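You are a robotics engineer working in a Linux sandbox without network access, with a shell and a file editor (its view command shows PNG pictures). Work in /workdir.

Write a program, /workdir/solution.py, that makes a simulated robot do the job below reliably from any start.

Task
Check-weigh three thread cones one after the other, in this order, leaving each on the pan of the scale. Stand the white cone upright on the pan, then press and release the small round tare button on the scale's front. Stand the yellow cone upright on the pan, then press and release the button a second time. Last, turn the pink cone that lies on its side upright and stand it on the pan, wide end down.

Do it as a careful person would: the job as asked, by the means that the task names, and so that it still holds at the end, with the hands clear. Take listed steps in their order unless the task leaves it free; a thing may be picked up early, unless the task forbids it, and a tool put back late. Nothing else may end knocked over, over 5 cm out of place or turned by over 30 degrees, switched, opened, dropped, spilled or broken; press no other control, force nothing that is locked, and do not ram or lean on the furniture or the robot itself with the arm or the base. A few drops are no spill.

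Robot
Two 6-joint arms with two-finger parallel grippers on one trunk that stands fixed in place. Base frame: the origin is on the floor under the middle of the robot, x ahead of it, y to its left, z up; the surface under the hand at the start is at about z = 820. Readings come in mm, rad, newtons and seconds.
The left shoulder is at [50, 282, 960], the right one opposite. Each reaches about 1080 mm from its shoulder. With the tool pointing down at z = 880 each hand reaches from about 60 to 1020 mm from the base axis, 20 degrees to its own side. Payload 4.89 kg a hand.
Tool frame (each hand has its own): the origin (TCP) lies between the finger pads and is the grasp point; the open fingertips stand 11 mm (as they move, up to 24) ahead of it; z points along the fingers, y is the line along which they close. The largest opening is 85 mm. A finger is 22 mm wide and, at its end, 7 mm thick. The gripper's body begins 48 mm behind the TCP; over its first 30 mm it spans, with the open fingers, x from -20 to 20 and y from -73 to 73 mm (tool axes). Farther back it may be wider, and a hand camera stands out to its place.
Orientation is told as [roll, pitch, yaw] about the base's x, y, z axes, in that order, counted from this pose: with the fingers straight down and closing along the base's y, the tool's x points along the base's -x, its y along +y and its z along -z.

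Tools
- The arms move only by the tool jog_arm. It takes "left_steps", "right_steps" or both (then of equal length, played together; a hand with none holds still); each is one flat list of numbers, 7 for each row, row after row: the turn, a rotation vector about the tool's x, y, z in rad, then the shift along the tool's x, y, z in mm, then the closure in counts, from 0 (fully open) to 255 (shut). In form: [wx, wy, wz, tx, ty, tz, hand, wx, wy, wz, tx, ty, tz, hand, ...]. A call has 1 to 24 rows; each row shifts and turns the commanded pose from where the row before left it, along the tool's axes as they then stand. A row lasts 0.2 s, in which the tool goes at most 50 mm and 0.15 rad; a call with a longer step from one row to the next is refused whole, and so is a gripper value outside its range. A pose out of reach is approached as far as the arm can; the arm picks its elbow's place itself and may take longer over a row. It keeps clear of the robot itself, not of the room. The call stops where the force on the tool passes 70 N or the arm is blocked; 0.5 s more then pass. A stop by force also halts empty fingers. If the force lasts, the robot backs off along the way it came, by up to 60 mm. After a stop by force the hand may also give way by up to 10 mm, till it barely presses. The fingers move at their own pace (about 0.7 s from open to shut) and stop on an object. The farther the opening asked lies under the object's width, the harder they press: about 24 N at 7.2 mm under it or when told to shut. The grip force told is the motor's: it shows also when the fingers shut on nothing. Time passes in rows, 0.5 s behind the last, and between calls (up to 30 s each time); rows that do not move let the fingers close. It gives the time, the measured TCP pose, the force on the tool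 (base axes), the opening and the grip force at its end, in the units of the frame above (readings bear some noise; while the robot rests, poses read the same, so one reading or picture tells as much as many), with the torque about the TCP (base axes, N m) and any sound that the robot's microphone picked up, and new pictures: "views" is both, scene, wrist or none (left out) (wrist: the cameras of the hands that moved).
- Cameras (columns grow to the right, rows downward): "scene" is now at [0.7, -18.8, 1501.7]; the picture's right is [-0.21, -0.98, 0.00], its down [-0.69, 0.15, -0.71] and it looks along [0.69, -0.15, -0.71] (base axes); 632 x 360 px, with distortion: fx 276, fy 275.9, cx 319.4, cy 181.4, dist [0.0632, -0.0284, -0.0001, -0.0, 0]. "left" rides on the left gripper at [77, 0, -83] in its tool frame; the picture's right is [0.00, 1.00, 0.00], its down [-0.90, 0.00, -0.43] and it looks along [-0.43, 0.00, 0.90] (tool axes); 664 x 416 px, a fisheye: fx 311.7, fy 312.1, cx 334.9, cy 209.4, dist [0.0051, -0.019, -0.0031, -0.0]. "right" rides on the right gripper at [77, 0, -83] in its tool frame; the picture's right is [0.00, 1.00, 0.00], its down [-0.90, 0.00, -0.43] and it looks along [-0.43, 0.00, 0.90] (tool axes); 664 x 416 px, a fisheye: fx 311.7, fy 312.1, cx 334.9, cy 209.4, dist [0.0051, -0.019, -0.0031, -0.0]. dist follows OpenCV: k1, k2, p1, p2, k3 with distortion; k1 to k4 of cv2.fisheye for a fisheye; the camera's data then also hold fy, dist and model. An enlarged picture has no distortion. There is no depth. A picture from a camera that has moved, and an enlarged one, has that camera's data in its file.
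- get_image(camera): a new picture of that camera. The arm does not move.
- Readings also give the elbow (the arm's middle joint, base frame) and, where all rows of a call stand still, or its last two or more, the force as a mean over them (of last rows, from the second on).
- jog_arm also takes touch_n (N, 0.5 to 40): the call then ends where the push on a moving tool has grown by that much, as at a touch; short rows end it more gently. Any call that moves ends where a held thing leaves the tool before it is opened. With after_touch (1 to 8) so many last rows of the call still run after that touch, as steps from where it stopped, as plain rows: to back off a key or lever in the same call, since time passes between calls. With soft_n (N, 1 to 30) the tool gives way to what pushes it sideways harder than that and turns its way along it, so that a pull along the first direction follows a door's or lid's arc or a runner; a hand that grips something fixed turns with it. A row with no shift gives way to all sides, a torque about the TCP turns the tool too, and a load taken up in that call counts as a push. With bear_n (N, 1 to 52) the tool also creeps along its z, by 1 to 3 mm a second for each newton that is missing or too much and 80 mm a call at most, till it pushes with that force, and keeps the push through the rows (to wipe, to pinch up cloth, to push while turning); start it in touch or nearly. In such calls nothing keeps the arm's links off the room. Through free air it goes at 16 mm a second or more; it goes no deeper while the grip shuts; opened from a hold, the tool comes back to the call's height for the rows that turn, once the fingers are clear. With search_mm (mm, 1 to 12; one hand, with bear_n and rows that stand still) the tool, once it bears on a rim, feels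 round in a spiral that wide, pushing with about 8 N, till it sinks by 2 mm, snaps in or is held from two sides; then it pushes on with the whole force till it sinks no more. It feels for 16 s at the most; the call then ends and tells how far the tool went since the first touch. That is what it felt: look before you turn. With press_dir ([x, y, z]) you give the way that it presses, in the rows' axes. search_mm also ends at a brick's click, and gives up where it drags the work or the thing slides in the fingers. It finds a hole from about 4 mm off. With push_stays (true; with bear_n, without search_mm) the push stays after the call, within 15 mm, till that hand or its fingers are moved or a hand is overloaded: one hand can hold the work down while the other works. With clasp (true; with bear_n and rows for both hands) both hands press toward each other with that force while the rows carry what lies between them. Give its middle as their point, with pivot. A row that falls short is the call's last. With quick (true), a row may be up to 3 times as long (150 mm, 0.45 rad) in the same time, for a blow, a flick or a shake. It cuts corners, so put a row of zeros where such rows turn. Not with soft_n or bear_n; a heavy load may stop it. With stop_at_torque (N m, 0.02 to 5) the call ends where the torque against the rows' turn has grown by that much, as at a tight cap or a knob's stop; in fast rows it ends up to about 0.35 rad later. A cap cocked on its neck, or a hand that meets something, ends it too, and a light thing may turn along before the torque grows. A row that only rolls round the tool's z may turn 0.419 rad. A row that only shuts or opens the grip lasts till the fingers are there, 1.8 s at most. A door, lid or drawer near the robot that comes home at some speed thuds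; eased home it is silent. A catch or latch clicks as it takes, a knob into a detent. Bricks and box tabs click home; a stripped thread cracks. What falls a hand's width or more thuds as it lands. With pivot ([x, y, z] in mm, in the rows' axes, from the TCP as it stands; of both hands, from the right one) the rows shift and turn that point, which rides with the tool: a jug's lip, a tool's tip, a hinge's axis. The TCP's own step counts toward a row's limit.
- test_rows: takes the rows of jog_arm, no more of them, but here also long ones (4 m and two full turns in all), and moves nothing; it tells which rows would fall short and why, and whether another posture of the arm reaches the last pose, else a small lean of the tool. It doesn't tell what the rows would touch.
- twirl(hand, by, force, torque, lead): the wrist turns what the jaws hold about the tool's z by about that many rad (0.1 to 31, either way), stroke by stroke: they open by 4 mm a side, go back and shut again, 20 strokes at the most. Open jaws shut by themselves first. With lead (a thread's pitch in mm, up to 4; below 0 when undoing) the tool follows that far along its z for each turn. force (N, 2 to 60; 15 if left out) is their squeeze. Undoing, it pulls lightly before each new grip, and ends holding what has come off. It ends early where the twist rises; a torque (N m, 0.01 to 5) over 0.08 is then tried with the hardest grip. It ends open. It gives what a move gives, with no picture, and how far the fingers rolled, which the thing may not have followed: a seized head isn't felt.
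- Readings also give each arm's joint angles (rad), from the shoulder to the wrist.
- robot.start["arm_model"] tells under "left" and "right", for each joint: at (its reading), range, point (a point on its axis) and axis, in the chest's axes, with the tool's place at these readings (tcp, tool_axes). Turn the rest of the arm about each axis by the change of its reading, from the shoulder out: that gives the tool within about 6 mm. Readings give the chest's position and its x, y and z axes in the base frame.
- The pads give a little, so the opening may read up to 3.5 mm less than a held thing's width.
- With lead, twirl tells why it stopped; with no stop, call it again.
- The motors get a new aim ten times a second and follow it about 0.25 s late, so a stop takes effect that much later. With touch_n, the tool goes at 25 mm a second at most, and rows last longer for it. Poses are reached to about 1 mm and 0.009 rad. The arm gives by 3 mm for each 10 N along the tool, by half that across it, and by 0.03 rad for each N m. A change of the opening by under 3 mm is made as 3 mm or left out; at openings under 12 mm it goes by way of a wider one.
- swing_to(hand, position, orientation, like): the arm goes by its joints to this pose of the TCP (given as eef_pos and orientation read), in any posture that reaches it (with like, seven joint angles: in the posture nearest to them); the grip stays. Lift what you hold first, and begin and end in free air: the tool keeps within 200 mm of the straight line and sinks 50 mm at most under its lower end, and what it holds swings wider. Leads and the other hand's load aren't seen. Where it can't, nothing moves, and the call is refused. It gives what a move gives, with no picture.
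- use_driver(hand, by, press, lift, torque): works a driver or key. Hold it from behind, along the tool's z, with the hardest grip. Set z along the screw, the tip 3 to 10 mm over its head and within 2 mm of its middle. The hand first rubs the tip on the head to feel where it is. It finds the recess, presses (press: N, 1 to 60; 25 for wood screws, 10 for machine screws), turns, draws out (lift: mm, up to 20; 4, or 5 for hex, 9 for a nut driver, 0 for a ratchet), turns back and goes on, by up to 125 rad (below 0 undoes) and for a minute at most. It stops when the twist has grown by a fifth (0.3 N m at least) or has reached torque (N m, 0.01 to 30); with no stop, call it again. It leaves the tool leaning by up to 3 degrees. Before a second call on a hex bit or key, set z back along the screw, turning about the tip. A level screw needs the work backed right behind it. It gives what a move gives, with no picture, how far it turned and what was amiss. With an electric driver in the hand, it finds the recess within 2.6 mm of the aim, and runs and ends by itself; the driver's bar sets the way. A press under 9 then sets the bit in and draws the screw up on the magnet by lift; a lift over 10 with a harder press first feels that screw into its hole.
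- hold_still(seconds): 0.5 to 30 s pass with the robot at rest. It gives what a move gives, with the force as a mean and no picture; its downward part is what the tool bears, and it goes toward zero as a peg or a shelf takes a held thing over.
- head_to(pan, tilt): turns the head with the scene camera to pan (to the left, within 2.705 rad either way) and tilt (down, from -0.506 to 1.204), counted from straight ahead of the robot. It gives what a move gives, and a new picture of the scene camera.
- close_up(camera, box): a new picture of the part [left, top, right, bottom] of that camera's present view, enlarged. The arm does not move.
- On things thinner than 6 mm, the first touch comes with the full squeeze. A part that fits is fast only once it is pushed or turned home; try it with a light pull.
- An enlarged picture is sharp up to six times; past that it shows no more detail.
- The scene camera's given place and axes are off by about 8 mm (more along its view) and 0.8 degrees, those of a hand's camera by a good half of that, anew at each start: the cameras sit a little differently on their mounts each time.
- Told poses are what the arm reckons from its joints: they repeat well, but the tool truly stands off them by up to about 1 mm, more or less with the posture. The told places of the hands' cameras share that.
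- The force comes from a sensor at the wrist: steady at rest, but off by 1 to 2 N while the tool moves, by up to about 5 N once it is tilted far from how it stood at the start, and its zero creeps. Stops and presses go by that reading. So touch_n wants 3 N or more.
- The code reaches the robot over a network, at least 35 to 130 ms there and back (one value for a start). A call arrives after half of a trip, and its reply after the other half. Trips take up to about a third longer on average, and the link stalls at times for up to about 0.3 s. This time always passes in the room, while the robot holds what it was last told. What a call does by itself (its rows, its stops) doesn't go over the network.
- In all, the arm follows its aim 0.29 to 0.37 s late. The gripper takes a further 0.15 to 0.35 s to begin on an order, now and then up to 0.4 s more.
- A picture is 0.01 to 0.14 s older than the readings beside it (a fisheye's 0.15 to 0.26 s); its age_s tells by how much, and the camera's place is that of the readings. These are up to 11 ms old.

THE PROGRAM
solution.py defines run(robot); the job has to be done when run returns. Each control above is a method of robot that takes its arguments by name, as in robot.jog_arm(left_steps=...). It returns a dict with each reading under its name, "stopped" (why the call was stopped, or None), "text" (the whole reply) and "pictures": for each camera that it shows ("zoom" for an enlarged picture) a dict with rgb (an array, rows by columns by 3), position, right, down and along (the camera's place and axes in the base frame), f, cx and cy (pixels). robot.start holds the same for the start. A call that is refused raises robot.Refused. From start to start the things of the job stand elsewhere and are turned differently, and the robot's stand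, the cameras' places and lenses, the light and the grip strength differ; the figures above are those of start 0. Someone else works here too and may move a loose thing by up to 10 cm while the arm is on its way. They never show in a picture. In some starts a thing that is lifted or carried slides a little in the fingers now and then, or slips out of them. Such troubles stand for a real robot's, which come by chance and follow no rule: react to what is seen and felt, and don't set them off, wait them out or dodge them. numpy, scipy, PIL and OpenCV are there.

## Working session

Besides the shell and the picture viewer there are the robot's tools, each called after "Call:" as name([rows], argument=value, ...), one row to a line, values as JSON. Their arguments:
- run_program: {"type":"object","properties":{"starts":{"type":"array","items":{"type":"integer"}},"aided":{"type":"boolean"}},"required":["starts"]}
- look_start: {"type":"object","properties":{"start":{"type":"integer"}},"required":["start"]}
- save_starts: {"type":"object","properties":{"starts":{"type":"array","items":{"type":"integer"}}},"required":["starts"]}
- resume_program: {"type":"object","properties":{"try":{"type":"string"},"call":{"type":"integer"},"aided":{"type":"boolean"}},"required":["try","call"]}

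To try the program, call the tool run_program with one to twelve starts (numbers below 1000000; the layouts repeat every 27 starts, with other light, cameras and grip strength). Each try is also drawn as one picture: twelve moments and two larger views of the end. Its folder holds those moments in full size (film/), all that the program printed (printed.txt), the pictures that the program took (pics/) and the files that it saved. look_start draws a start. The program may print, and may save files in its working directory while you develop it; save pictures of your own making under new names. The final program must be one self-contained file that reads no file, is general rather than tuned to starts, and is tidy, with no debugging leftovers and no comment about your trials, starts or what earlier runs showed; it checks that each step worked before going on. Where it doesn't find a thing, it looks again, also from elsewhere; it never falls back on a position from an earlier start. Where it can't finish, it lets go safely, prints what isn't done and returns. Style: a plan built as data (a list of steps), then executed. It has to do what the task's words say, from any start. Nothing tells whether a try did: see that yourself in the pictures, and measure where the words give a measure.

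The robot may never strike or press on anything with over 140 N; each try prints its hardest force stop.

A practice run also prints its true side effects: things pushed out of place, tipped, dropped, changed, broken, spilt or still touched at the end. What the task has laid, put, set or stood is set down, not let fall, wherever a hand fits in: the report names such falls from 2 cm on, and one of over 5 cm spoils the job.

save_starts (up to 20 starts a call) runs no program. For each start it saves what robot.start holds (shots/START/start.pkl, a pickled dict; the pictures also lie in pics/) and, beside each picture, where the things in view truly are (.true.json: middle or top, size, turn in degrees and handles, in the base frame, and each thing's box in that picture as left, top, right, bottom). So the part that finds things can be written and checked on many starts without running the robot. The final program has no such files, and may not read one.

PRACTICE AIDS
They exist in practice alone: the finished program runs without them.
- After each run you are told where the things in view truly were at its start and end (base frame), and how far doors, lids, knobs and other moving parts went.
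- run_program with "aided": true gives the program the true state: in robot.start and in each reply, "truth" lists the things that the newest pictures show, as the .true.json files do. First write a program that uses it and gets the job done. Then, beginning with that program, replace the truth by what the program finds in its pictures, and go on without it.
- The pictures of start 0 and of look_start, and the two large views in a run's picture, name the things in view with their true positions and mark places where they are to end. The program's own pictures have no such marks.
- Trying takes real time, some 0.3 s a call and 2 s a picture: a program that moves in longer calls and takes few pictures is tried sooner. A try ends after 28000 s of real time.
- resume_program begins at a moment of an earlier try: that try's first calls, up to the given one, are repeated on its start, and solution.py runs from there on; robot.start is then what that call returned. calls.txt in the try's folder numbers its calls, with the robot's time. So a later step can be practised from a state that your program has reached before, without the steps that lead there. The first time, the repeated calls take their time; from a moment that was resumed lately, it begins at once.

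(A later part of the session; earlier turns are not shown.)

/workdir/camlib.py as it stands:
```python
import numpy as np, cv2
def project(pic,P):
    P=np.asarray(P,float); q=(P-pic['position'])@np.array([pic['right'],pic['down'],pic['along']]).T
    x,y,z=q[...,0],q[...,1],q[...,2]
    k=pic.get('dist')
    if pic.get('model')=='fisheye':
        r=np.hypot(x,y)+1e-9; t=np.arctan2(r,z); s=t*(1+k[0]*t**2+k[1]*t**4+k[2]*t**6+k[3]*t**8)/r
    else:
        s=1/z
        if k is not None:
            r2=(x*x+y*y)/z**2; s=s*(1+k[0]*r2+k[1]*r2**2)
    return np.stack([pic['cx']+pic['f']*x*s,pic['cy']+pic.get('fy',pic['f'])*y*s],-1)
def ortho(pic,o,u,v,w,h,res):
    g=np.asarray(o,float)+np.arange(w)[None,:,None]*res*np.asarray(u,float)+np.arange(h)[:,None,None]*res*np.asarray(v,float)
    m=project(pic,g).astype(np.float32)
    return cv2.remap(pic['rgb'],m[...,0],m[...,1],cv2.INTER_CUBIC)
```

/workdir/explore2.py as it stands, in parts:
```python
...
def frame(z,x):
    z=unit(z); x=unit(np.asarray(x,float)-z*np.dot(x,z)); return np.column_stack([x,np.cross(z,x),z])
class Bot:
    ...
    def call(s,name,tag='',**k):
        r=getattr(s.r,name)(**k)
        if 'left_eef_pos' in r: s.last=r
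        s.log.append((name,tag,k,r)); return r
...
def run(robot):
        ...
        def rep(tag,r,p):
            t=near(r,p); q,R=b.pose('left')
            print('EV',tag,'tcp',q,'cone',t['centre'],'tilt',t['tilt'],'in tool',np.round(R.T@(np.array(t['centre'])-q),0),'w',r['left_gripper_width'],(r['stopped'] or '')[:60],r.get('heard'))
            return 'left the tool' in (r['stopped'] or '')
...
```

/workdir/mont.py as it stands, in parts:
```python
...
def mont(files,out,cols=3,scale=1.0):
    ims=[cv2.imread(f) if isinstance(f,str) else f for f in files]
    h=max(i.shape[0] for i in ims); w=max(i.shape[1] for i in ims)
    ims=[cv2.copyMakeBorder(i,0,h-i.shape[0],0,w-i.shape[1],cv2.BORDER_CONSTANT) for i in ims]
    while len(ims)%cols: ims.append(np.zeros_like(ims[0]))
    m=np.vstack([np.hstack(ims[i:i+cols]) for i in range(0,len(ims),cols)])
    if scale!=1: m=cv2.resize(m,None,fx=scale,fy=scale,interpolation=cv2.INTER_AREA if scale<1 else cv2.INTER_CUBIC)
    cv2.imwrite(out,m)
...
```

View /workdir/tmp/a.png

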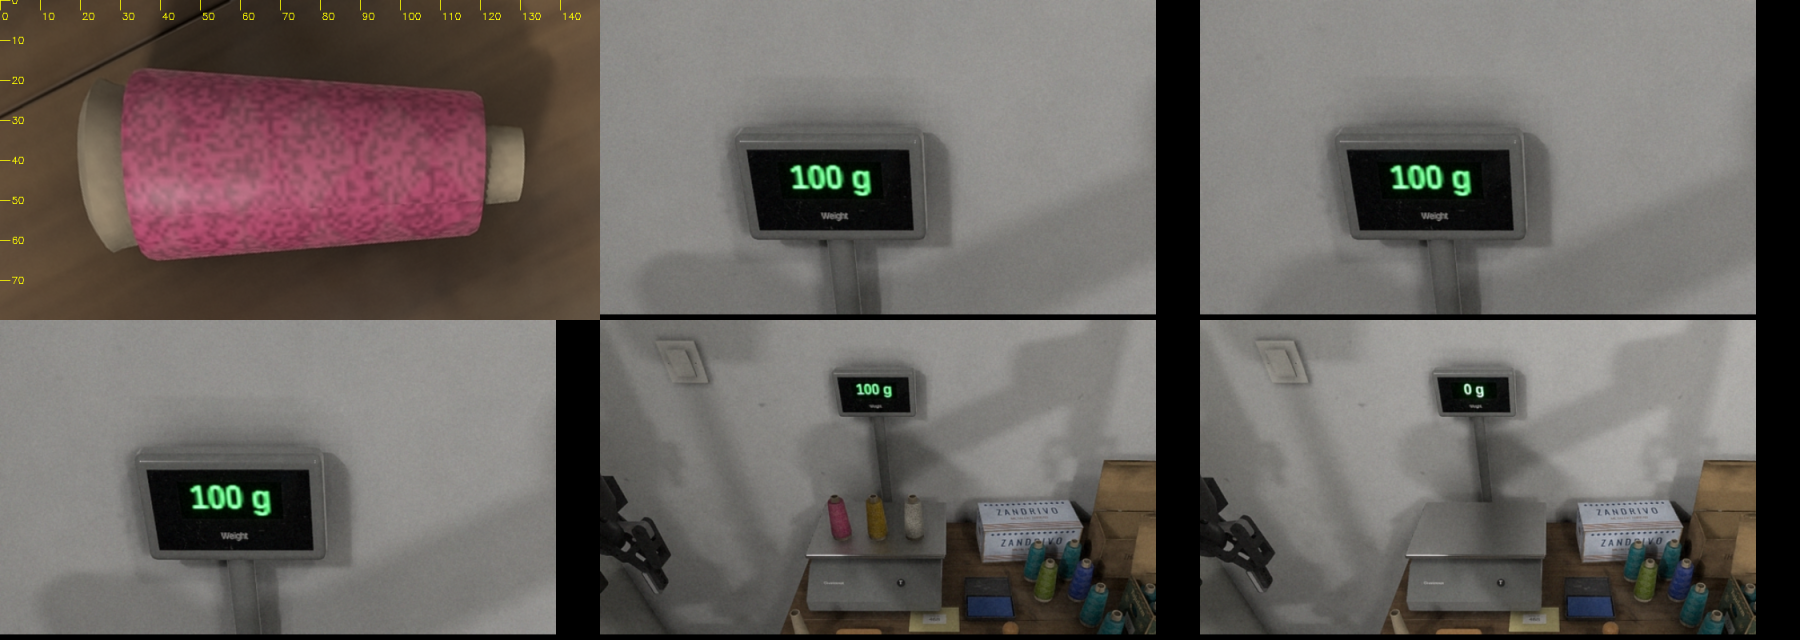

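```bash
cd /workdir; cat > data.py <<'E'
import json,pickle,glob,numpy as np
def starts():
    for s in sorted(int(p.split('/')[1]) for p in glob.glob('shots/*')):
        d=pickle.load(open(f'shots/{s}/start.pkl','rb'))
        th=[]
        for c in ('scene','left','right'): th+=json.load(open(f'shots/{s}/pics/000_{c}.true.json'))['things']
        pan=np.array([t for t in th if t['name']=='shop scale pan'][0]['top'])
        cones=np.array([t['centre'] for t in th if t['name']=='thread cone'])
        T={k:cones[np.argmin(np.linalg.norm(cones-pan-o,axis=1))] for k,o in dict(white=[-440,0,-51],yellow=[-460,-140,-51],pink=[-473,-339,-85]).items()}
        T['pan']=pan; T['button']=pan+[-164,-60,-39]
        yield s,d,T
E
python3 - <<'E'
import numpy as np,cv2
from data import *; from camlib import *
import matplotlib; matplotlib.use('Agg'); import matplotlib.pyplot as plt
E
python3 - <<'E'
import numpy as np,cv2
from data import *; from camlib import *
def chroma(rgb):
    l=np.log(rgb.astype(float)+6); return np.stack([l[...,0]-l[...,1],l[...,2]-l[...,1],l[...,1]],-1)
S={}
for s,d,T in starts():
    pan=T['pan']
    pts=dict(white=T['white'],yellow=T['yellow'],pink=T['pink'],core=pan+[-300,130,-51],brush=pan+[-290,20,-71],table=pan+[-550,-250,-105],table2=pan+[-380,-230,-105],card=pan+[-320,-135,-104],ycard=pan+[-215,-175,-104],panel=pan+[-164,0,-41],pan=pan,olive=pan+[-140,-390,-51])
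    for c,p in d['pictures'].items():
        ch=chroma(cv2.GaussianBlur(p['rgb'],(0,0),1))
        g=ch[...,2]; ok=(g>np.log(70))&(p['rgb'].max(-1)<245)
        wb=np.zeros(2)
        for rad in (0.2,0.12,0.08):
            sel=ok&(np.linalg.norm(ch[...,:2]-wb,axis=-1)<rad); wb=np.median(ch[sel][:,:2],0)
        S.setdefault('wb',[]).append([*wb,0])
        for k,P in pts.items():
            u,v=np.round(project(p,P)).astype(int)
            if 40<u<p['rgb'].shape[1]-40 and 5<v<(350 if c=='scene' else 260):
                x=np.median(ch[v-1:v+2,u-1:u+2].reshape(-1,3),0); S.setdefault(k,[]).append([*(x[:2]-wb),np.exp(x[2])])
np.set_printoptions(precision=2,suppress=True,linewidth=200)
for k,v in S.items():
    v=np.array(v); print(k.ljust(7),len(v),'r',np.percentile(v[:,0],[0,10,50,90,100]),'b',np.percentile(v[:,1],[0,10,50,90,100]),'g',np.percentile(v[:,2],[0,10,50,90,100]).round())
E
```

```text
wb      81 r [-0.06 -0.04  0.01  0.05  0.09] b [-0.13 -0.08 -0.04 -0.01  0.06] g [0. 0. 0. 0. 0.]
white   79 r [0.02 0.02 0.03 0.05 0.09] b [-0.13 -0.08 -0.06 -0.05 -0.03] g [ 93. 112. 145. 177. 223.]
yellow  75 r [0.1  0.19 0.21 0.23 0.24] b [-1.17 -1.13 -0.91 -0.7  -0.17] g [ 59.  75.  98. 132. 154.]
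pink    68 r [0.43 0.54 0.6  0.68 0.72] b [0.1  0.22 0.26 0.29 0.33] g [ 61.  79.  96. 120. 142.]
core    80 r [0.07 0.08 0.09 0.12 0.17] b [-0.25 -0.19 -0.16 -0.13 -0.12] g [ 53.  98. 132. 176. 196.]
brush   81 r [0.24 0.24 0.25 0.27 0.28] b [-0.43 -0.41 -0.39 -0.37 -0.35] g [ 93. 110. 136. 163. 180.]
table   49 r [0.19 0.2  0.21 0.23 0.24] b [-0.28 -0.26 -0.24 -0.21 -0.18] g [ 52.  62.  80.  97. 117.]
table2  81 r [0.16 0.18 0.2  0.21 0.22] b [-0.29 -0.26 -0.24 -0.22 -0.2 ] g [ 35.  51.  66.  86. 103.]
card    81 r [-0.02 -0.01 -0.    0.01  0.02] b [-0.05 -0.02 -0.    0.01  0.03] g [ 96. 112. 151. 197. 237.]
ycard   81 r [0.04 0.05 0.06 0.06 0.18] b [-0.34 -0.31 -0.3  -0.28 -0.19] g [ 57.  96. 121. 159. 192.]
panel   69 r [-0.02 -0.02 -0.01 -0.    0.01] b [-0.02 -0.01 -0.    0.01  0.01] g [ 76.  93. 117. 149. 184.]
pan     27 r [-0.02 -0.01  0.    0.01  0.02] b [-0.02 -0.02 -0.01  0.    0.02] g [ 79.  81.  93. 111. 162.]
olive   65 r [-0.14 -0.12 -0.1  -0.09  0.01] b [-0.92 -0.79 -0.69 -0.59 -0.52] g [ 27.  65.  84. 113. 137.]Traceback (most recent call last):
  File "<stdin>", line 3, in <module>
ModuleNotFoundError: No module named 'matplotlib'
```

```bash
cd /workdir; cat > t1.py <<'E'
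import pickle,cv2,numpy as np
from camlib import *; from mont import mont
def unit(v): return v/np.linalg.norm(v)
def chroma(rgb):
    l=np.log(rgb.astype(np.float32)+6); return np.stack([l[...,0]-l[...,1],l[...,2]-l[...,1],l[...,1]],-1)
def wb(p):
    ch=chroma(cv2.GaussianBlur(p['rgb'],(0,0),1)); ok=(ch[...,2]>np.log(70))&(p['rgb'].max(-1)<245); w=np.zeros(2)
    for rad in (0.2,0.12,0.08):
        sel=ok&(np.linalg.norm(ch[...,:2]-w,axis=-1)<rad); w=np.median(ch[sel][:,:2],0)
    return w
def patch(p,c,n=200,res=0.9):
    a=unit(c-p['position']); u=unit(np.cross(p['down'],a)); v=np.cross(a,u)
    return ortho(p,c-(u+v)*n*res/2,u,v,n,n,res)
out=[]
for s in (0,1,2,5):
    L=pickle.load(open(f'runs/005_start{s}/log.pkl','rb'))
    pan=np.array([t for t in L[2][3]['truth'] if t['name']=='shop scale pan'][0]['top']); c=pan+[-45,-85,54]
    i=[i for i,(n,t,k,r) in enumerate(L) if 'left' in r['pictures'] and r['left_gripper_width']>60 and r['left_eef_pos'][0]>700]
    for p in (L[i[0]][3]['pictures']['left'],L[i[-1]][3]['pictures']['left'],L[-1][3]['pictures']['zoom']):
        im=patch(p,c); w=wb(p); ch=chroma(cv2.GaussianBlur(im,(0,0),1.5))
        warm=(ch[...,0]-w[0])-(ch[...,1]-w[1])
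        g=np.log(im.astype(np.float32).mean(-1)+6); bp=np.abs(cv2.GaussianBlur(g,(0,0),0.8)-cv2.GaussianBlur(g,(0,0),2.0))
        tex=cv2.medianBlur(np.clip(bp*8000,0,255).astype(np.uint8),11)
        out.append(np.hstack([im[...,::-1],cv2.cvtColor(np.clip(warm*1000+50,0,255).astype(np.uint8),8),cv2.cvtColor(tex,8)]))
mont(out,'tmp/a.png',3,0.9)
E
python3 t1.py
```

```text
(no output)
```

View /workdir/tmp/a.png

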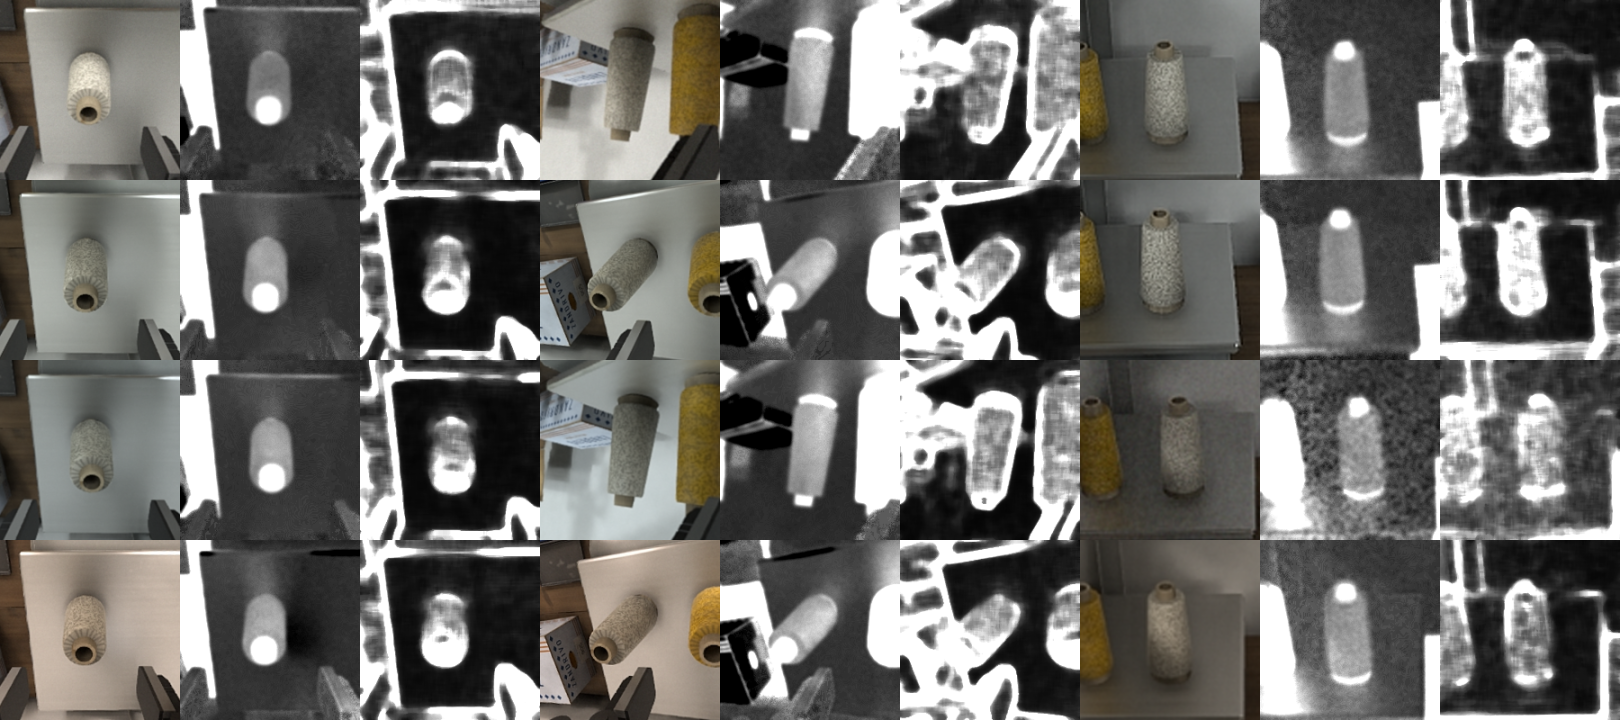

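```bash
cd /workdir; mkdir -p src; cat > src/p1_head.py <<'E'
"""Check-weigh three thread cones on a shop scale.

The job is the list PLAN.  Things are found by fitting their known shapes to the
pictures; every step is checked, and tried again after a slip or a surprise.
Lengths are in mm, angles in rad, places in the robot's base frame.
"""
from dataclasses import dataclass

import cv2
import numpy as np
from scipy.optimize import minimize
from scipy.spatial.transform import Rotation

PLAN = [
    ("find_scale", (), "find the scale"),
    ("stand", ("white",), "stand the white cone on the pan"),
    ("tare", (), "press and release the tare button"),
    ("stand", ("yellow",), "stand the yellow cone on the pan"),
    ("tare", (), "press and release the tare button a second time"),
    ("stand", ("pink",), "stand the pink cone on the pan, wide end down"),
    ("check", (), "leave all three cones standing on the pan, hands clear"),
]

BENCH_Z = 820.0
UP = np.array([0.0, 0.0, 1.0])

# A cone's parts, each as two circles: (height over the wide end, radius).
FLANGE = ((0.0, 21.5), (10.0, 18.0))
THREAD = ((11.0, 24.0), (97.5, 17.7))
TIP = ((97.5, 9.7), (108.0, 9.5))
CONE_LENGTH = 108.0
TAPER = 0.073
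LYING_HEIGHT = 20.5

# The scale in its own axes: origin in the middle of the pan's top, x to its back.
PAN_HEIGHT = 105.0
PAN_HALF = np.array([110.0, 148.0])
BUTTON = np.array([-164.0, -60.0, -39.0])
BUTTON_AXIS = np.array([0.51, 0.0, -0.86])
DISPLAY = np.array([135.0, 0.0, 270.0])


# ---------------------------------------------------------------- geometry

def unit(v):
    return np.asarray(v, float) / np.linalg.norm(v)


def level(heading):
    return np.array([np.cos(heading), np.sin(heading), 0.0])


def heading_of(v):
    return np.arctan2(v[1], v[0])


def wrap(angle):
    return (angle + np.pi) % (2 * np.pi) - np.pi


def turn(rotvec):
    return Rotation.from_rotvec(rotvec).as_matrix()


def gap(a, b):
    return float(np.linalg.norm(np.asarray(a) - b))


@dataclass
class Cone:
    """A cone's middle, its axis toward the narrow end, and how well a picture bore it out."""
    centre: np.ndarray
    axis: np.ndarray
    score: float = 0.0

    @property
    def upright(self):
        return self.axis[2] > 0.95

    def at(self, height):
        return self.centre + self.axis * (height - CONE_LENGTH / 2)

    def outline(self, part):
        """Points on the two circles that bound one of its parts."""
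        x, y, z = self.axis
        u = unit([-y, x, 0.0] if abs(z) < 0.9 else [0.0, -z, y])
        a = np.linspace(0, 2 * np.pi, 24, endpoint=False)[:, None]
        circle = np.cos(a) * u + np.sin(a) * np.cross(self.axis, u)
        return np.vstack([self.at(height) + radius * circle for height, radius in part])


def resting_cone(surface_z, x, y, heading=None):
    """A cone that stands there or, given a heading, lies with its narrow end that way."""
    if heading is None:
        return Cone(np.array([x, y, surface_z + CONE_LENGTH / 2]), UP)
    return Cone(np.array([x, y, surface_z + LYING_HEIGHT]), unit(level(heading) - TAPER * UP))


@dataclass
class Scale:
    pan: np.ndarray
    yaw: float

    @classmethod
    def from_button(cls, button, yaw):
        return cls(button - turn(yaw * UP) @ BUTTON, yaw)

    def to_base(self, local):
        return self.pan + np.asarray(local, float) @ turn(self.yaw * UP).T

    def to_local(self, points):
        return (points - self.pan) @ turn(self.yaw * UP)

    def over_pan(self, points, margin=0.0):
        return np.all(np.abs(self.to_local(points)[..., :2]) < PAN_HALF - margin, axis=-1)


E
cat > src/p2_vision.py <<'E'
# ---------------------------------------------------------------- pictures

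def ramp(x, low, high):
    return np.clip((x - low) / (high - low), 0, 1)


def blur(image, sigma):
    return cv2.GaussianBlur(image, (0, 0), sigma)


def log_colours(rgb, sigma):
    """Log of red over green, log of blue over green, and log brightness."""
    r, g, b = cv2.split(np.log(blur(rgb.astype(np.float32), sigma) + 6))
    return r - g, b - g, (r + g + b) / 3


def colour_cast(rgb):
    """The tint that a camera gives to grey things, read off the walls and the scale."""
    red, blue, light = log_colours(rgb, 1.0)
    tints = np.stack([red, blue], -1)[(light > np.log(70)) & (rgb.max(-1) < 245)]
    cast = np.zeros(2)
    for radius in (0.2, 0.12, 0.08):
        near = tints[np.linalg.norm(tints - cast, axis=1) < radius]
        if len(near):
            cast = np.median(near, axis=0)
    return cast


class View:
    """One picture with its camera."""

    def __init__(self, picture, cast):
        self.data = picture
        self.eye = np.asarray(picture["position"], float)
        self.axes = np.array([picture["right"], picture["down"], picture["along"]], float)
        red, blue, self.light = log_colours(picture["rgb"], 1.0)
        self.red, self.blue = red - np.float32(cast[0]), blue - np.float32(cast[1])

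    def project(self, points):
        d = self.data
        x, y, z = np.moveaxis((points - self.eye) @ self.axes.T, -1, 0)
        k = d.get("dist", np.zeros(4))
        off = np.hypot(x, y) + 1e-9
        angle = np.minimum(np.arctan2(off, z), 1.4)
        if d.get("model") == "fisheye":
            radius = angle * np.polyval([k[3], k[2], k[1], k[0], 1], angle ** 2)
        else:
            radius = np.tan(angle) * np.polyval([k[1], k[0], 1], min(2.0, 2.0) * 0 + np.minimum(np.tan(angle) ** 2, 2.5))
        return np.stack([d["cx"] + d["f"] * radius * x / off,
                         d["cy"] + d.get("fy", d["f"]) * radius * y / off], -1)

    def sample(self, layer, points):
        """A layer's values where a grid of points appears; 0 outside the picture."""
        return cv2.remap(layer, self.project(points).astype(np.float32), None, cv2.INTER_LINEAR)

    def onto(self, point, z):
        """Where the line of sight through a point meets the height z."""
        return self.eye + (point - self.eye) * (z - self.eye[2]) / (point[2] - self.eye[2])

    def thread(self, colour):
        """How much each pixel looks like thread of that colour, from 0 to 1."""
        red, blue = self.red, self.blue
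        if colour == "pink":
            like = ramp(red, 0.25, 0.45) * ramp(blue, -0.12, 0.12)
        elif colour == "yellow":
            like = ramp(blue, -0.38, -0.62) * ramp(red, 0.02, 0.12) * ramp(red + 0.4 * blue, 0.16, 0.06)
        else:
            # White thread is a little warmer than the steel, and far less so than the wood.
            like = np.interp(red - blue, [-0.08, 0.015, 0.06, 0.17, 0.29], [0, 0.25, 1, 1, 0])
            like *= ramp(np.abs(red + blue + 0.03), 0.18, 0.1) * ramp(self.light, np.log(40), np.log(60))
        return (like * ramp(self.light, np.log(14), np.log(24))).astype(np.float32)

    def glow(self):
        """How much each pixel looks like the display's green light."""
        return ramp(-np.maximum(self.red, self.blue), 0.15, 0.35) * ramp(self.light, np.log(50), np.log(100))


def grid(middle, half, step):
    """Points on a level square around a place; rows run along x."""
    span = np.arange(-half, half + 1e-6, step)
    return middle + np.stack(np.meshgrid(span, span, [0.0], indexing="ij"), -1)[:, :, 0]


def peaks(response, floor, count, apart):
    """The strongest local maxima of an image, as (row, column)."""
    top = (response >= cv2.dilate(response, np.ones((apart, apart), np.uint8))) & (response > floor)
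    return sorted(zip(*np.nonzero(top)), key=lambda at: -response[at])[:count]


def climb(score, start, steps):
    """The best parameters near a start, and their score."""
    start, steps = np.asarray(start, float), np.asarray(steps, float)
    simplex = np.vstack([np.zeros(len(start)), np.eye(len(start))])
    found = minimize(lambda p: -score(start + p * steps), simplex[0], method="Nelder-Mead",
                     options=dict(initial_simplex=simplex, xatol=0.03, fatol=1e-3, maxfev=250))
    return start + found.x * steps, -found.fun


def cone_score(view, like, cone):
    """Thread colour inside the cone's silhouette less thread colour just around it."""
    hulls = [view.project(cone.outline(THREAD))]
    for part, end, way in ((TIP, THREAD[1][0], 1), (FLANGE, THREAD[0][0], -1)):
        if way * (view.eye - cone.at(end)) @ cone.axis > 0:
            hulls.append(view.project(cone.outline(part)))
    rim = max(2, int(round(6 * view.data["f"] / gap(cone.centre, view.eye))))
    left, top = np.maximum(hulls[0].min(0) - rim - 1, 0).astype(int)
    right, bottom = np.maximum(hulls[0].max(0) + rim + 2, 0).astype(int)
    window = like[top:bottom, left:right]
    if window.size < 50:
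        return 0.0
    inside = np.zeros(window.shape, np.uint8)
    for hull, value in zip(hulls, (1, 0)[:1] + (0, 0)):
        corners = cv2.convexHull(np.round((hull - [left, top]) * 16).astype(np.int32))
        cv2.fillConvexPoly(inside, corners, value, shift=4)
    around = cv2.dilate(inside, cv2.getStructuringElement(cv2.MORPH_ELLIPSE, (2 * rim + 1,) * 2)) - inside
    shown = inside.sum() / max(cv2.contourArea(cv2.convexHull(hulls[0].astype(np.float32))), 1)
    return (cv2.mean(window, inside)[0] - cv2.mean(window, around)[0]) * min(1.0, shown / 0.55)


def fit_cone(view, like, make, start, steps):
    """Fit a cone, made from some parameters by make, to a picture."""
    best, score = climb(lambda p: cone_score(view, like, make(*p)), start, steps)
    cone = make(*best)
    cone.score = score
    return cone


def spot_cones(view, colour, scale, middle, half):
    """Cones of that colour at rest on the bench or the pan around a place, best fit first."""
    like, found = view.thread(colour), []
    for z, on_pan in ((BENCH_Z, False), (BENCH_Z + PAN_HEIGHT, True)):
        points = grid(np.array([middle[0], middle[1], z + 35]), half, 4.0)
        flat = view.sample(like, points)
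        response = (blur(flat, 3) - blur(flat, 10)) * (scale.over_pan(points, -20 * on_pan) == on_pan)
        for at in peaks(response, 0.12, 4, 13):
            def make(*p, z=z):
                return resting_cone(z, *p)
            x, y, _ = view.onto(points[at], z + CONE_LENGTH / 2)
            fits = [fit_cone(view, like, make, [x, y], [8, 8])]
            x, y, _ = view.onto(points[at], z + LYING_HEIGHT)
            way = max(np.arange(0, np.pi, np.pi / 12), key=lambda h: cone_score(view, like, make(x, y, h)))
            fits += [fit_cone(view, like, make, [x, y, h], [8, 8, 0.2]) for h in (way, way + np.pi)]
            found += [cone for cone in fits if scale.over_pan(cone.centre) == on_pan]
    return sorted(found, key=lambda cone: -cone.score)


def spot_display(view):
    """Roughly where the scale's lit display is, or None."""
    points = grid(np.array([700.0, 0.0, BENCH_Z + PAN_HEIGHT + DISPLAY[2]]), 700, 4.0)
    lit = peaks(blur(view.sample(view.glow(), points), 5), 0.04, 1, 9)
    return points[lit[0]] if lit else None


def spot_buttons(view, middle, half):
    """Small dark discs on plain grey at the button's height, best first."""
    points = grid(np.array([middle[0], middle[1], BENCH_Z + PAN_HEIGHT + BUTTON[2]]), half, 1.0)
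    light = view.sample(view.light, points)
    tint = view.sample(np.hypot(view.red, view.blue), points)
    radius = np.hypot(*np.mgrid[-24:25, -24:25])

    def mean(layer, low, high):
        ring = ((radius >= low) & (radius <= high)).astype(np.float32)
        return cv2.filter2D(layer, -1, ring / ring.sum())

    around = mean(light, 14, 24)
    spread = np.sqrt(np.maximum(mean(light ** 2, 14, 24) - around ** 2, 0))
    response = around - mean(light, 3, 8.5) - 2 * spread - 3 * mean(tint, 0, 24)
    return [points[at] for at in peaks(response, 0.05, 4, 21)]


def spot_scale(view, middle, half):
    """The scale whose button lies around a place and whose pan's outline fits it, or None."""
    a, b = np.linspace(-0.9, 0.9, 40), np.ones(40)
    edges = [np.column_stack([*(np.array(sides) * PAN_HALF[:, None]), 0 * a]) for sides in
             ((-b, a), (a, b), (a, -b))]
    edges, outward = np.array(edges), np.array([[-1, 0, 0], [0, 1, 0], [0, -1, 0]])[:, None]

    def outline_score(scale):
        steps = [np.abs(view.sample(view.light, scale.to_base(edges + outward * (d + 2.5)))
                        - view.sample(view.light, scale.to_base(edges + outward * (d - 2.5))))
                 for d in (-3, 0, 3)]
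        return float(np.minimum(np.mean(steps, axis=0), 0.3).mean())

    fits = [Scale.from_button(button, yaw) for button in spot_buttons(view, middle, half)
            for yaw in np.radians(np.arange(-60, 60.1, 0.75))]
    best = max(fits, key=outline_score, default=None)
    if best: best.score = outline_score(best)
    return best if best and outline_score(best) > 0.08 else None


def shows_zero(view):
    """Whether the display reads a bare "0 g", which is short; None if no text is seen."""
    rows, columns = np.nonzero(view.glow() > 0.5)
    if len(rows) < 100:
        return None
    width, height = (np.ptp(np.percentile(v, [0.5, 99.5])) for v in (columns, rows))
    return bool(width < 1.8 * height)


E
sed -i 's/min(2.0, 2.0) \* 0 + //; s/(1, 0)\[:1\] + (0, 0)/(1, 0, 0)/' src/p2_vision.py
cat src/p1_head.py src/p2_vision.py > vis.py
cat > t2.py <<'E'
import time,sys
from vis import *; from data import *
np.set_printoptions(precision=1,suppress=True,linewidth=200)
t0=time.time()
E={}
for s,d,T in starts():
    sc=Scale(T['pan'],0.); line=f'{s:2d}'
    for c,p in d['pictures'].items():
        v=View(p,colour_cast(p['rgb']))
        if c=='scene':
            dp=spot_display(v); line+=' disp '+str(None if dp is None else np.round(dp-sc.to_base(DISPLAY))[:2]).ljust(12)
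        else:
            f=spot_scale(v,T['button']+[30,-20,0],250)
            line+=f' {c} '+('None' if f is None else f"{(f.to_base(BUTTON)-T['button'])[:2]} {np.degrees(f.yaw):.1f} {f.score:.2f}").ljust(24)
        for k in ('white','yellow','pink'):
            u=v.project(T[k])
            if not(30<u[0]<630 and 35<u[1]<330): continue
            f=spot_cones(v,k,sc,np.array([600,0.]),600)
            if not f: print('  none',s,c,k); continue
            b=f[0]; e=b.centre-T[k]; ok=np.linalg.norm(e)<35 and b.upright==(k!='pink') and (k!='pink' or abs(wrap(heading_of(b.axis)-np.radians(245)))<0.2)
            other=max([x.score for x in f if gap(x.centre,T[k])>70]+[0]); alt=max([x.score for x in f if gap(x.centre,T[k])<=70 and x.axis@b.axis<0.8]+[0])
            if not ok: print('  BAD',s,c,k,e,b.axis,round(b.score,2),round(alt,2),round(other,2))
            else: E.setdefault((c=='scene',k),[]).append([*e[:2],b.score*100,(b.score-alt)*100,other*100])
    print(line)
for k,v in E.items():
    v=np.array(v); print(k,len(v),'mean',v.mean(0),'sd',v.std(0),'min',v.min(0),'max',v.max(0))
print(time.time()-t0)
E
python3 t2.py
```

```text
 0 disp [-15.   8.]  right [172. 138.] 10.5 0.09    left [ 241. -127.] -47.2 0.11
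  BAD 1 scene white [ 20.3   7.4 -33.5] [-0.9 -0.3 -0.1] 0.77 0.76 0.44
 1 disp [39. 32.]    right [280.  54.] -1.5 0.12    left [ 3. -9.] 8.2 0.15      
  BAD 2 scene white [ 15.9  -3.7 -33.5] [-0.9 -0.4 -0.1] 0.78 0.76 0.47
 2 disp [ 5. -2.]    right None                     left [-1.  0.] -34.5 0.11    
 3 disp [17.  8.]    right [ -6. -14.] -9.8 0.10    left [ 211. -127.] -51.0 0.10
 4 disp [29. -4.]    right [-5. -4.] 56.2 0.12      left [5. 1.] 4.5 0.13        
 5 disp None         right [280. 201.] 3.7 0.08     left [-2. -8.] 4.5 0.12      
  BAD 6 scene white [  4.1  11.5 -33.5] [-0.9 -0.5 -0.1] 0.75 0.75 0.49
 6 disp [15. 18.]    right None                     left None                    
 7 disp [1. 8.]      right None                     left [ 5. -2.] 7.5 0.14      
  BAD 8 scene white [ 13.3   2.  -33.5] [-1.  -0.3 -0.1] 0.76 0.76 0.47
 8 disp [-1.  8.]    right [-7.  0.] -3.7 0.11      left [-1. -1.] 5.2 0.14      
 9 disp [25. 12.]    right [ 0. -4.] -4.5 0.13      left None                    
10 disp [-13.   4.]  right [ 2. -6.] -3.7 0.11      left [1. 0.] 3.0 0.15        
11 disp [27. 16.]    right [ 6. -3.] 17.2 0.11      left [-7.  3.] 3.0 0.13      
12 disp [43. 26.]    right None                     left None                    
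13 disp [15.  0.]    right [-3. -8.] 10.5 0.11      left [ 9. -1.] 5.2 0.16      
14 disp [67. 18.]    right [4. 3.] 28.5 0.12        left [-2.  5.] 3.7 0.14      
  BAD 15 scene white [  6.9  15.6 -33.5] [-1.  -0.3 -0.1] 0.81 0.76 0.5
15 disp None         right [188. 158.] 22.5 0.09    left [ 0. -2.] 3.7 0.12      
  BAD 16 scene white [  5.2   2.8 -33.5] [-1.  -0.3 -0.1] 0.77 0.74 0.45
16 disp None         right [ 5. -6.] -27.8 0.13     left [ 4. -5.] 4.5 0.19      
17 disp [35. 16.]    right [ 3. -6.] 37.5 0.12      left [2. 0.] 9.0 0.15        
18 disp [-15.   4.]  right [1. 5.] 27.8 0.12        left [280. -59.] -60.0 0.14  
19 disp [77. 28.]    right [ -9. -12.] -37.5 0.12   left [3. 6.] 3.7 0.13        
  BAD 20 scene white [ -4.4   5.1 -33.5] [-0.9 -0.4 -0.1] 0.76 0.75 0.44
20 disp None         right [ 1. -3.] 27.8 0.12      left None                    
21 disp None         right [ -3. -10.] -52.5 0.12   left [-5.  4.] 3.7 0.13      
  BAD 22 scene white [ 12.6  20.3 -33.5] [-0.9 -0.4 -0.1] 0.78 0.77 0.57
22 disp [13. 34.]    right [1. 3.] -43.5 0.12       left [ 232. -144.] -48.0 0.10
23 disp [37. 36.]    right [ -3. -12.] 9.0 0.12     left [-6.  6.] 3.0 0.13      
24 disp [13.  8.]    right [280.  96.] 5.2 0.11     left None                    
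  BAD 25 scene white [ 10.    9.3 -33.5] [-1.  -0.3 -0.1] 0.78 0.76 0.47
25 disp [-5. 20.]    right [243.  86.] -4.5 0.13    left [ 1. -1.] 8.2 0.16      
  BAD 26 scene white [ 16.9  -8.4 -33.5] [-0.9 -0.4 -0.1] 0.77 0.77 0.43
26 disp None         right [-3. -3.] 3.0 0.09       left [1. 2.] 2.2 0.16        
(True, 'white') 17 mean [ 4.6  1.3 77.   2.1 48.6] sd [5.5 7.1 1.3 1.3 4.6] min [-3.8 -8.5 74.   0.1 42.1] max [16.2 16.6 79.1  5.7 57.9]
(True, 'yellow') 27 mean [ 4.7  1.5 75.7 19.1  6.2] sd [6.6 7.  3.2 3.  5.4] min [-10.6 -12.8  69.6  13.9   0. ] max [16.5 14.6 81.6 27.3 18.2]
(True, 'pink') 27 mean [ 3.5  2.3 87.2 13.6  7.8] sd [7.5 7.6 1.1 1.8 7.5] min [-12.7 -13.6  84.3   9.8   0. ] max [20.6 19.1 89.  17.  19.7]
(False, 'white') 40 mean [-0.6 -1.4 78.4 12.  36.7] sd [4.1 4.3 4.9 4.8 8.1] min [ -8.4 -10.2  66.5   2.5  25.4] max [ 7.5  9.  85.9 22.2 54.4]
(False, 'yellow') 32 mean [-0.1 -1.8 84.2 25.8  1.1] sd [3.9 4.  3.  8.5 4.3] min [-9.  -9.8 78.  13.3  0. ] max [ 7.   6.3 88.8 47.3 19.6]
(False, 'pink') 36 mean [-0.5 -1.1 85.2 24.7  0. ] sd [ 5.   6.8 11.3  5.7  0. ] min [-10.4 -15.   38.6  13.4   0. ] max [ 9.9 12.2 92.7 31.9  0. ]
59.92783880233765
```

```bash
cd /workdir; python3 - <<'E'
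import pickle,cv2,numpy as np
from camlib import *; from mont import mont
out=[]
for s,idx in ((2,[(14,'left'),(4,'zoom'),(16,'left')]),(1,[(14,'left'),(4,'zoom'),(16,'left')])):
    L=pickle.load(open(f'runs/005_start{s}/log.pkl','rb'))
    pan=np.array([t for t in L[2][3]['truth'] if t['name']=='shop scale pan'][0]['top'])
    for j,(i,c) in enumerate(idx):
        p=L[i][3]['pictures'][c]
        if j<2:
            im=ortho(p,pan+[250,250,0],[0,-1,0],[-1,0,0],500,500,1.0)[...,::-1].copy()
            cv2.rectangle(im,(250-148,250-110),(250+148,250+110),(0,255,255),1)
        else:
            B=pan+[-164,-60,-39]; up=np.array([0.86,0,0.51])
            im=ortho(p,B+up*200+[0,310,0],[0,-1,0],-up,500,500,1.0)[...,::-1].copy(); cv2.circle(im,(310,200),8,(0,255,255),1)
        for k in range(0,500,50): cv2.line(im,(k,0),(k,8),(0,255,255)); cv2.line(im,(0,k),(8,k),(0,255,255))
        out.append(im)
mont(out,'tmp/a.png',3,1)
E
```

```text
(no output)
```

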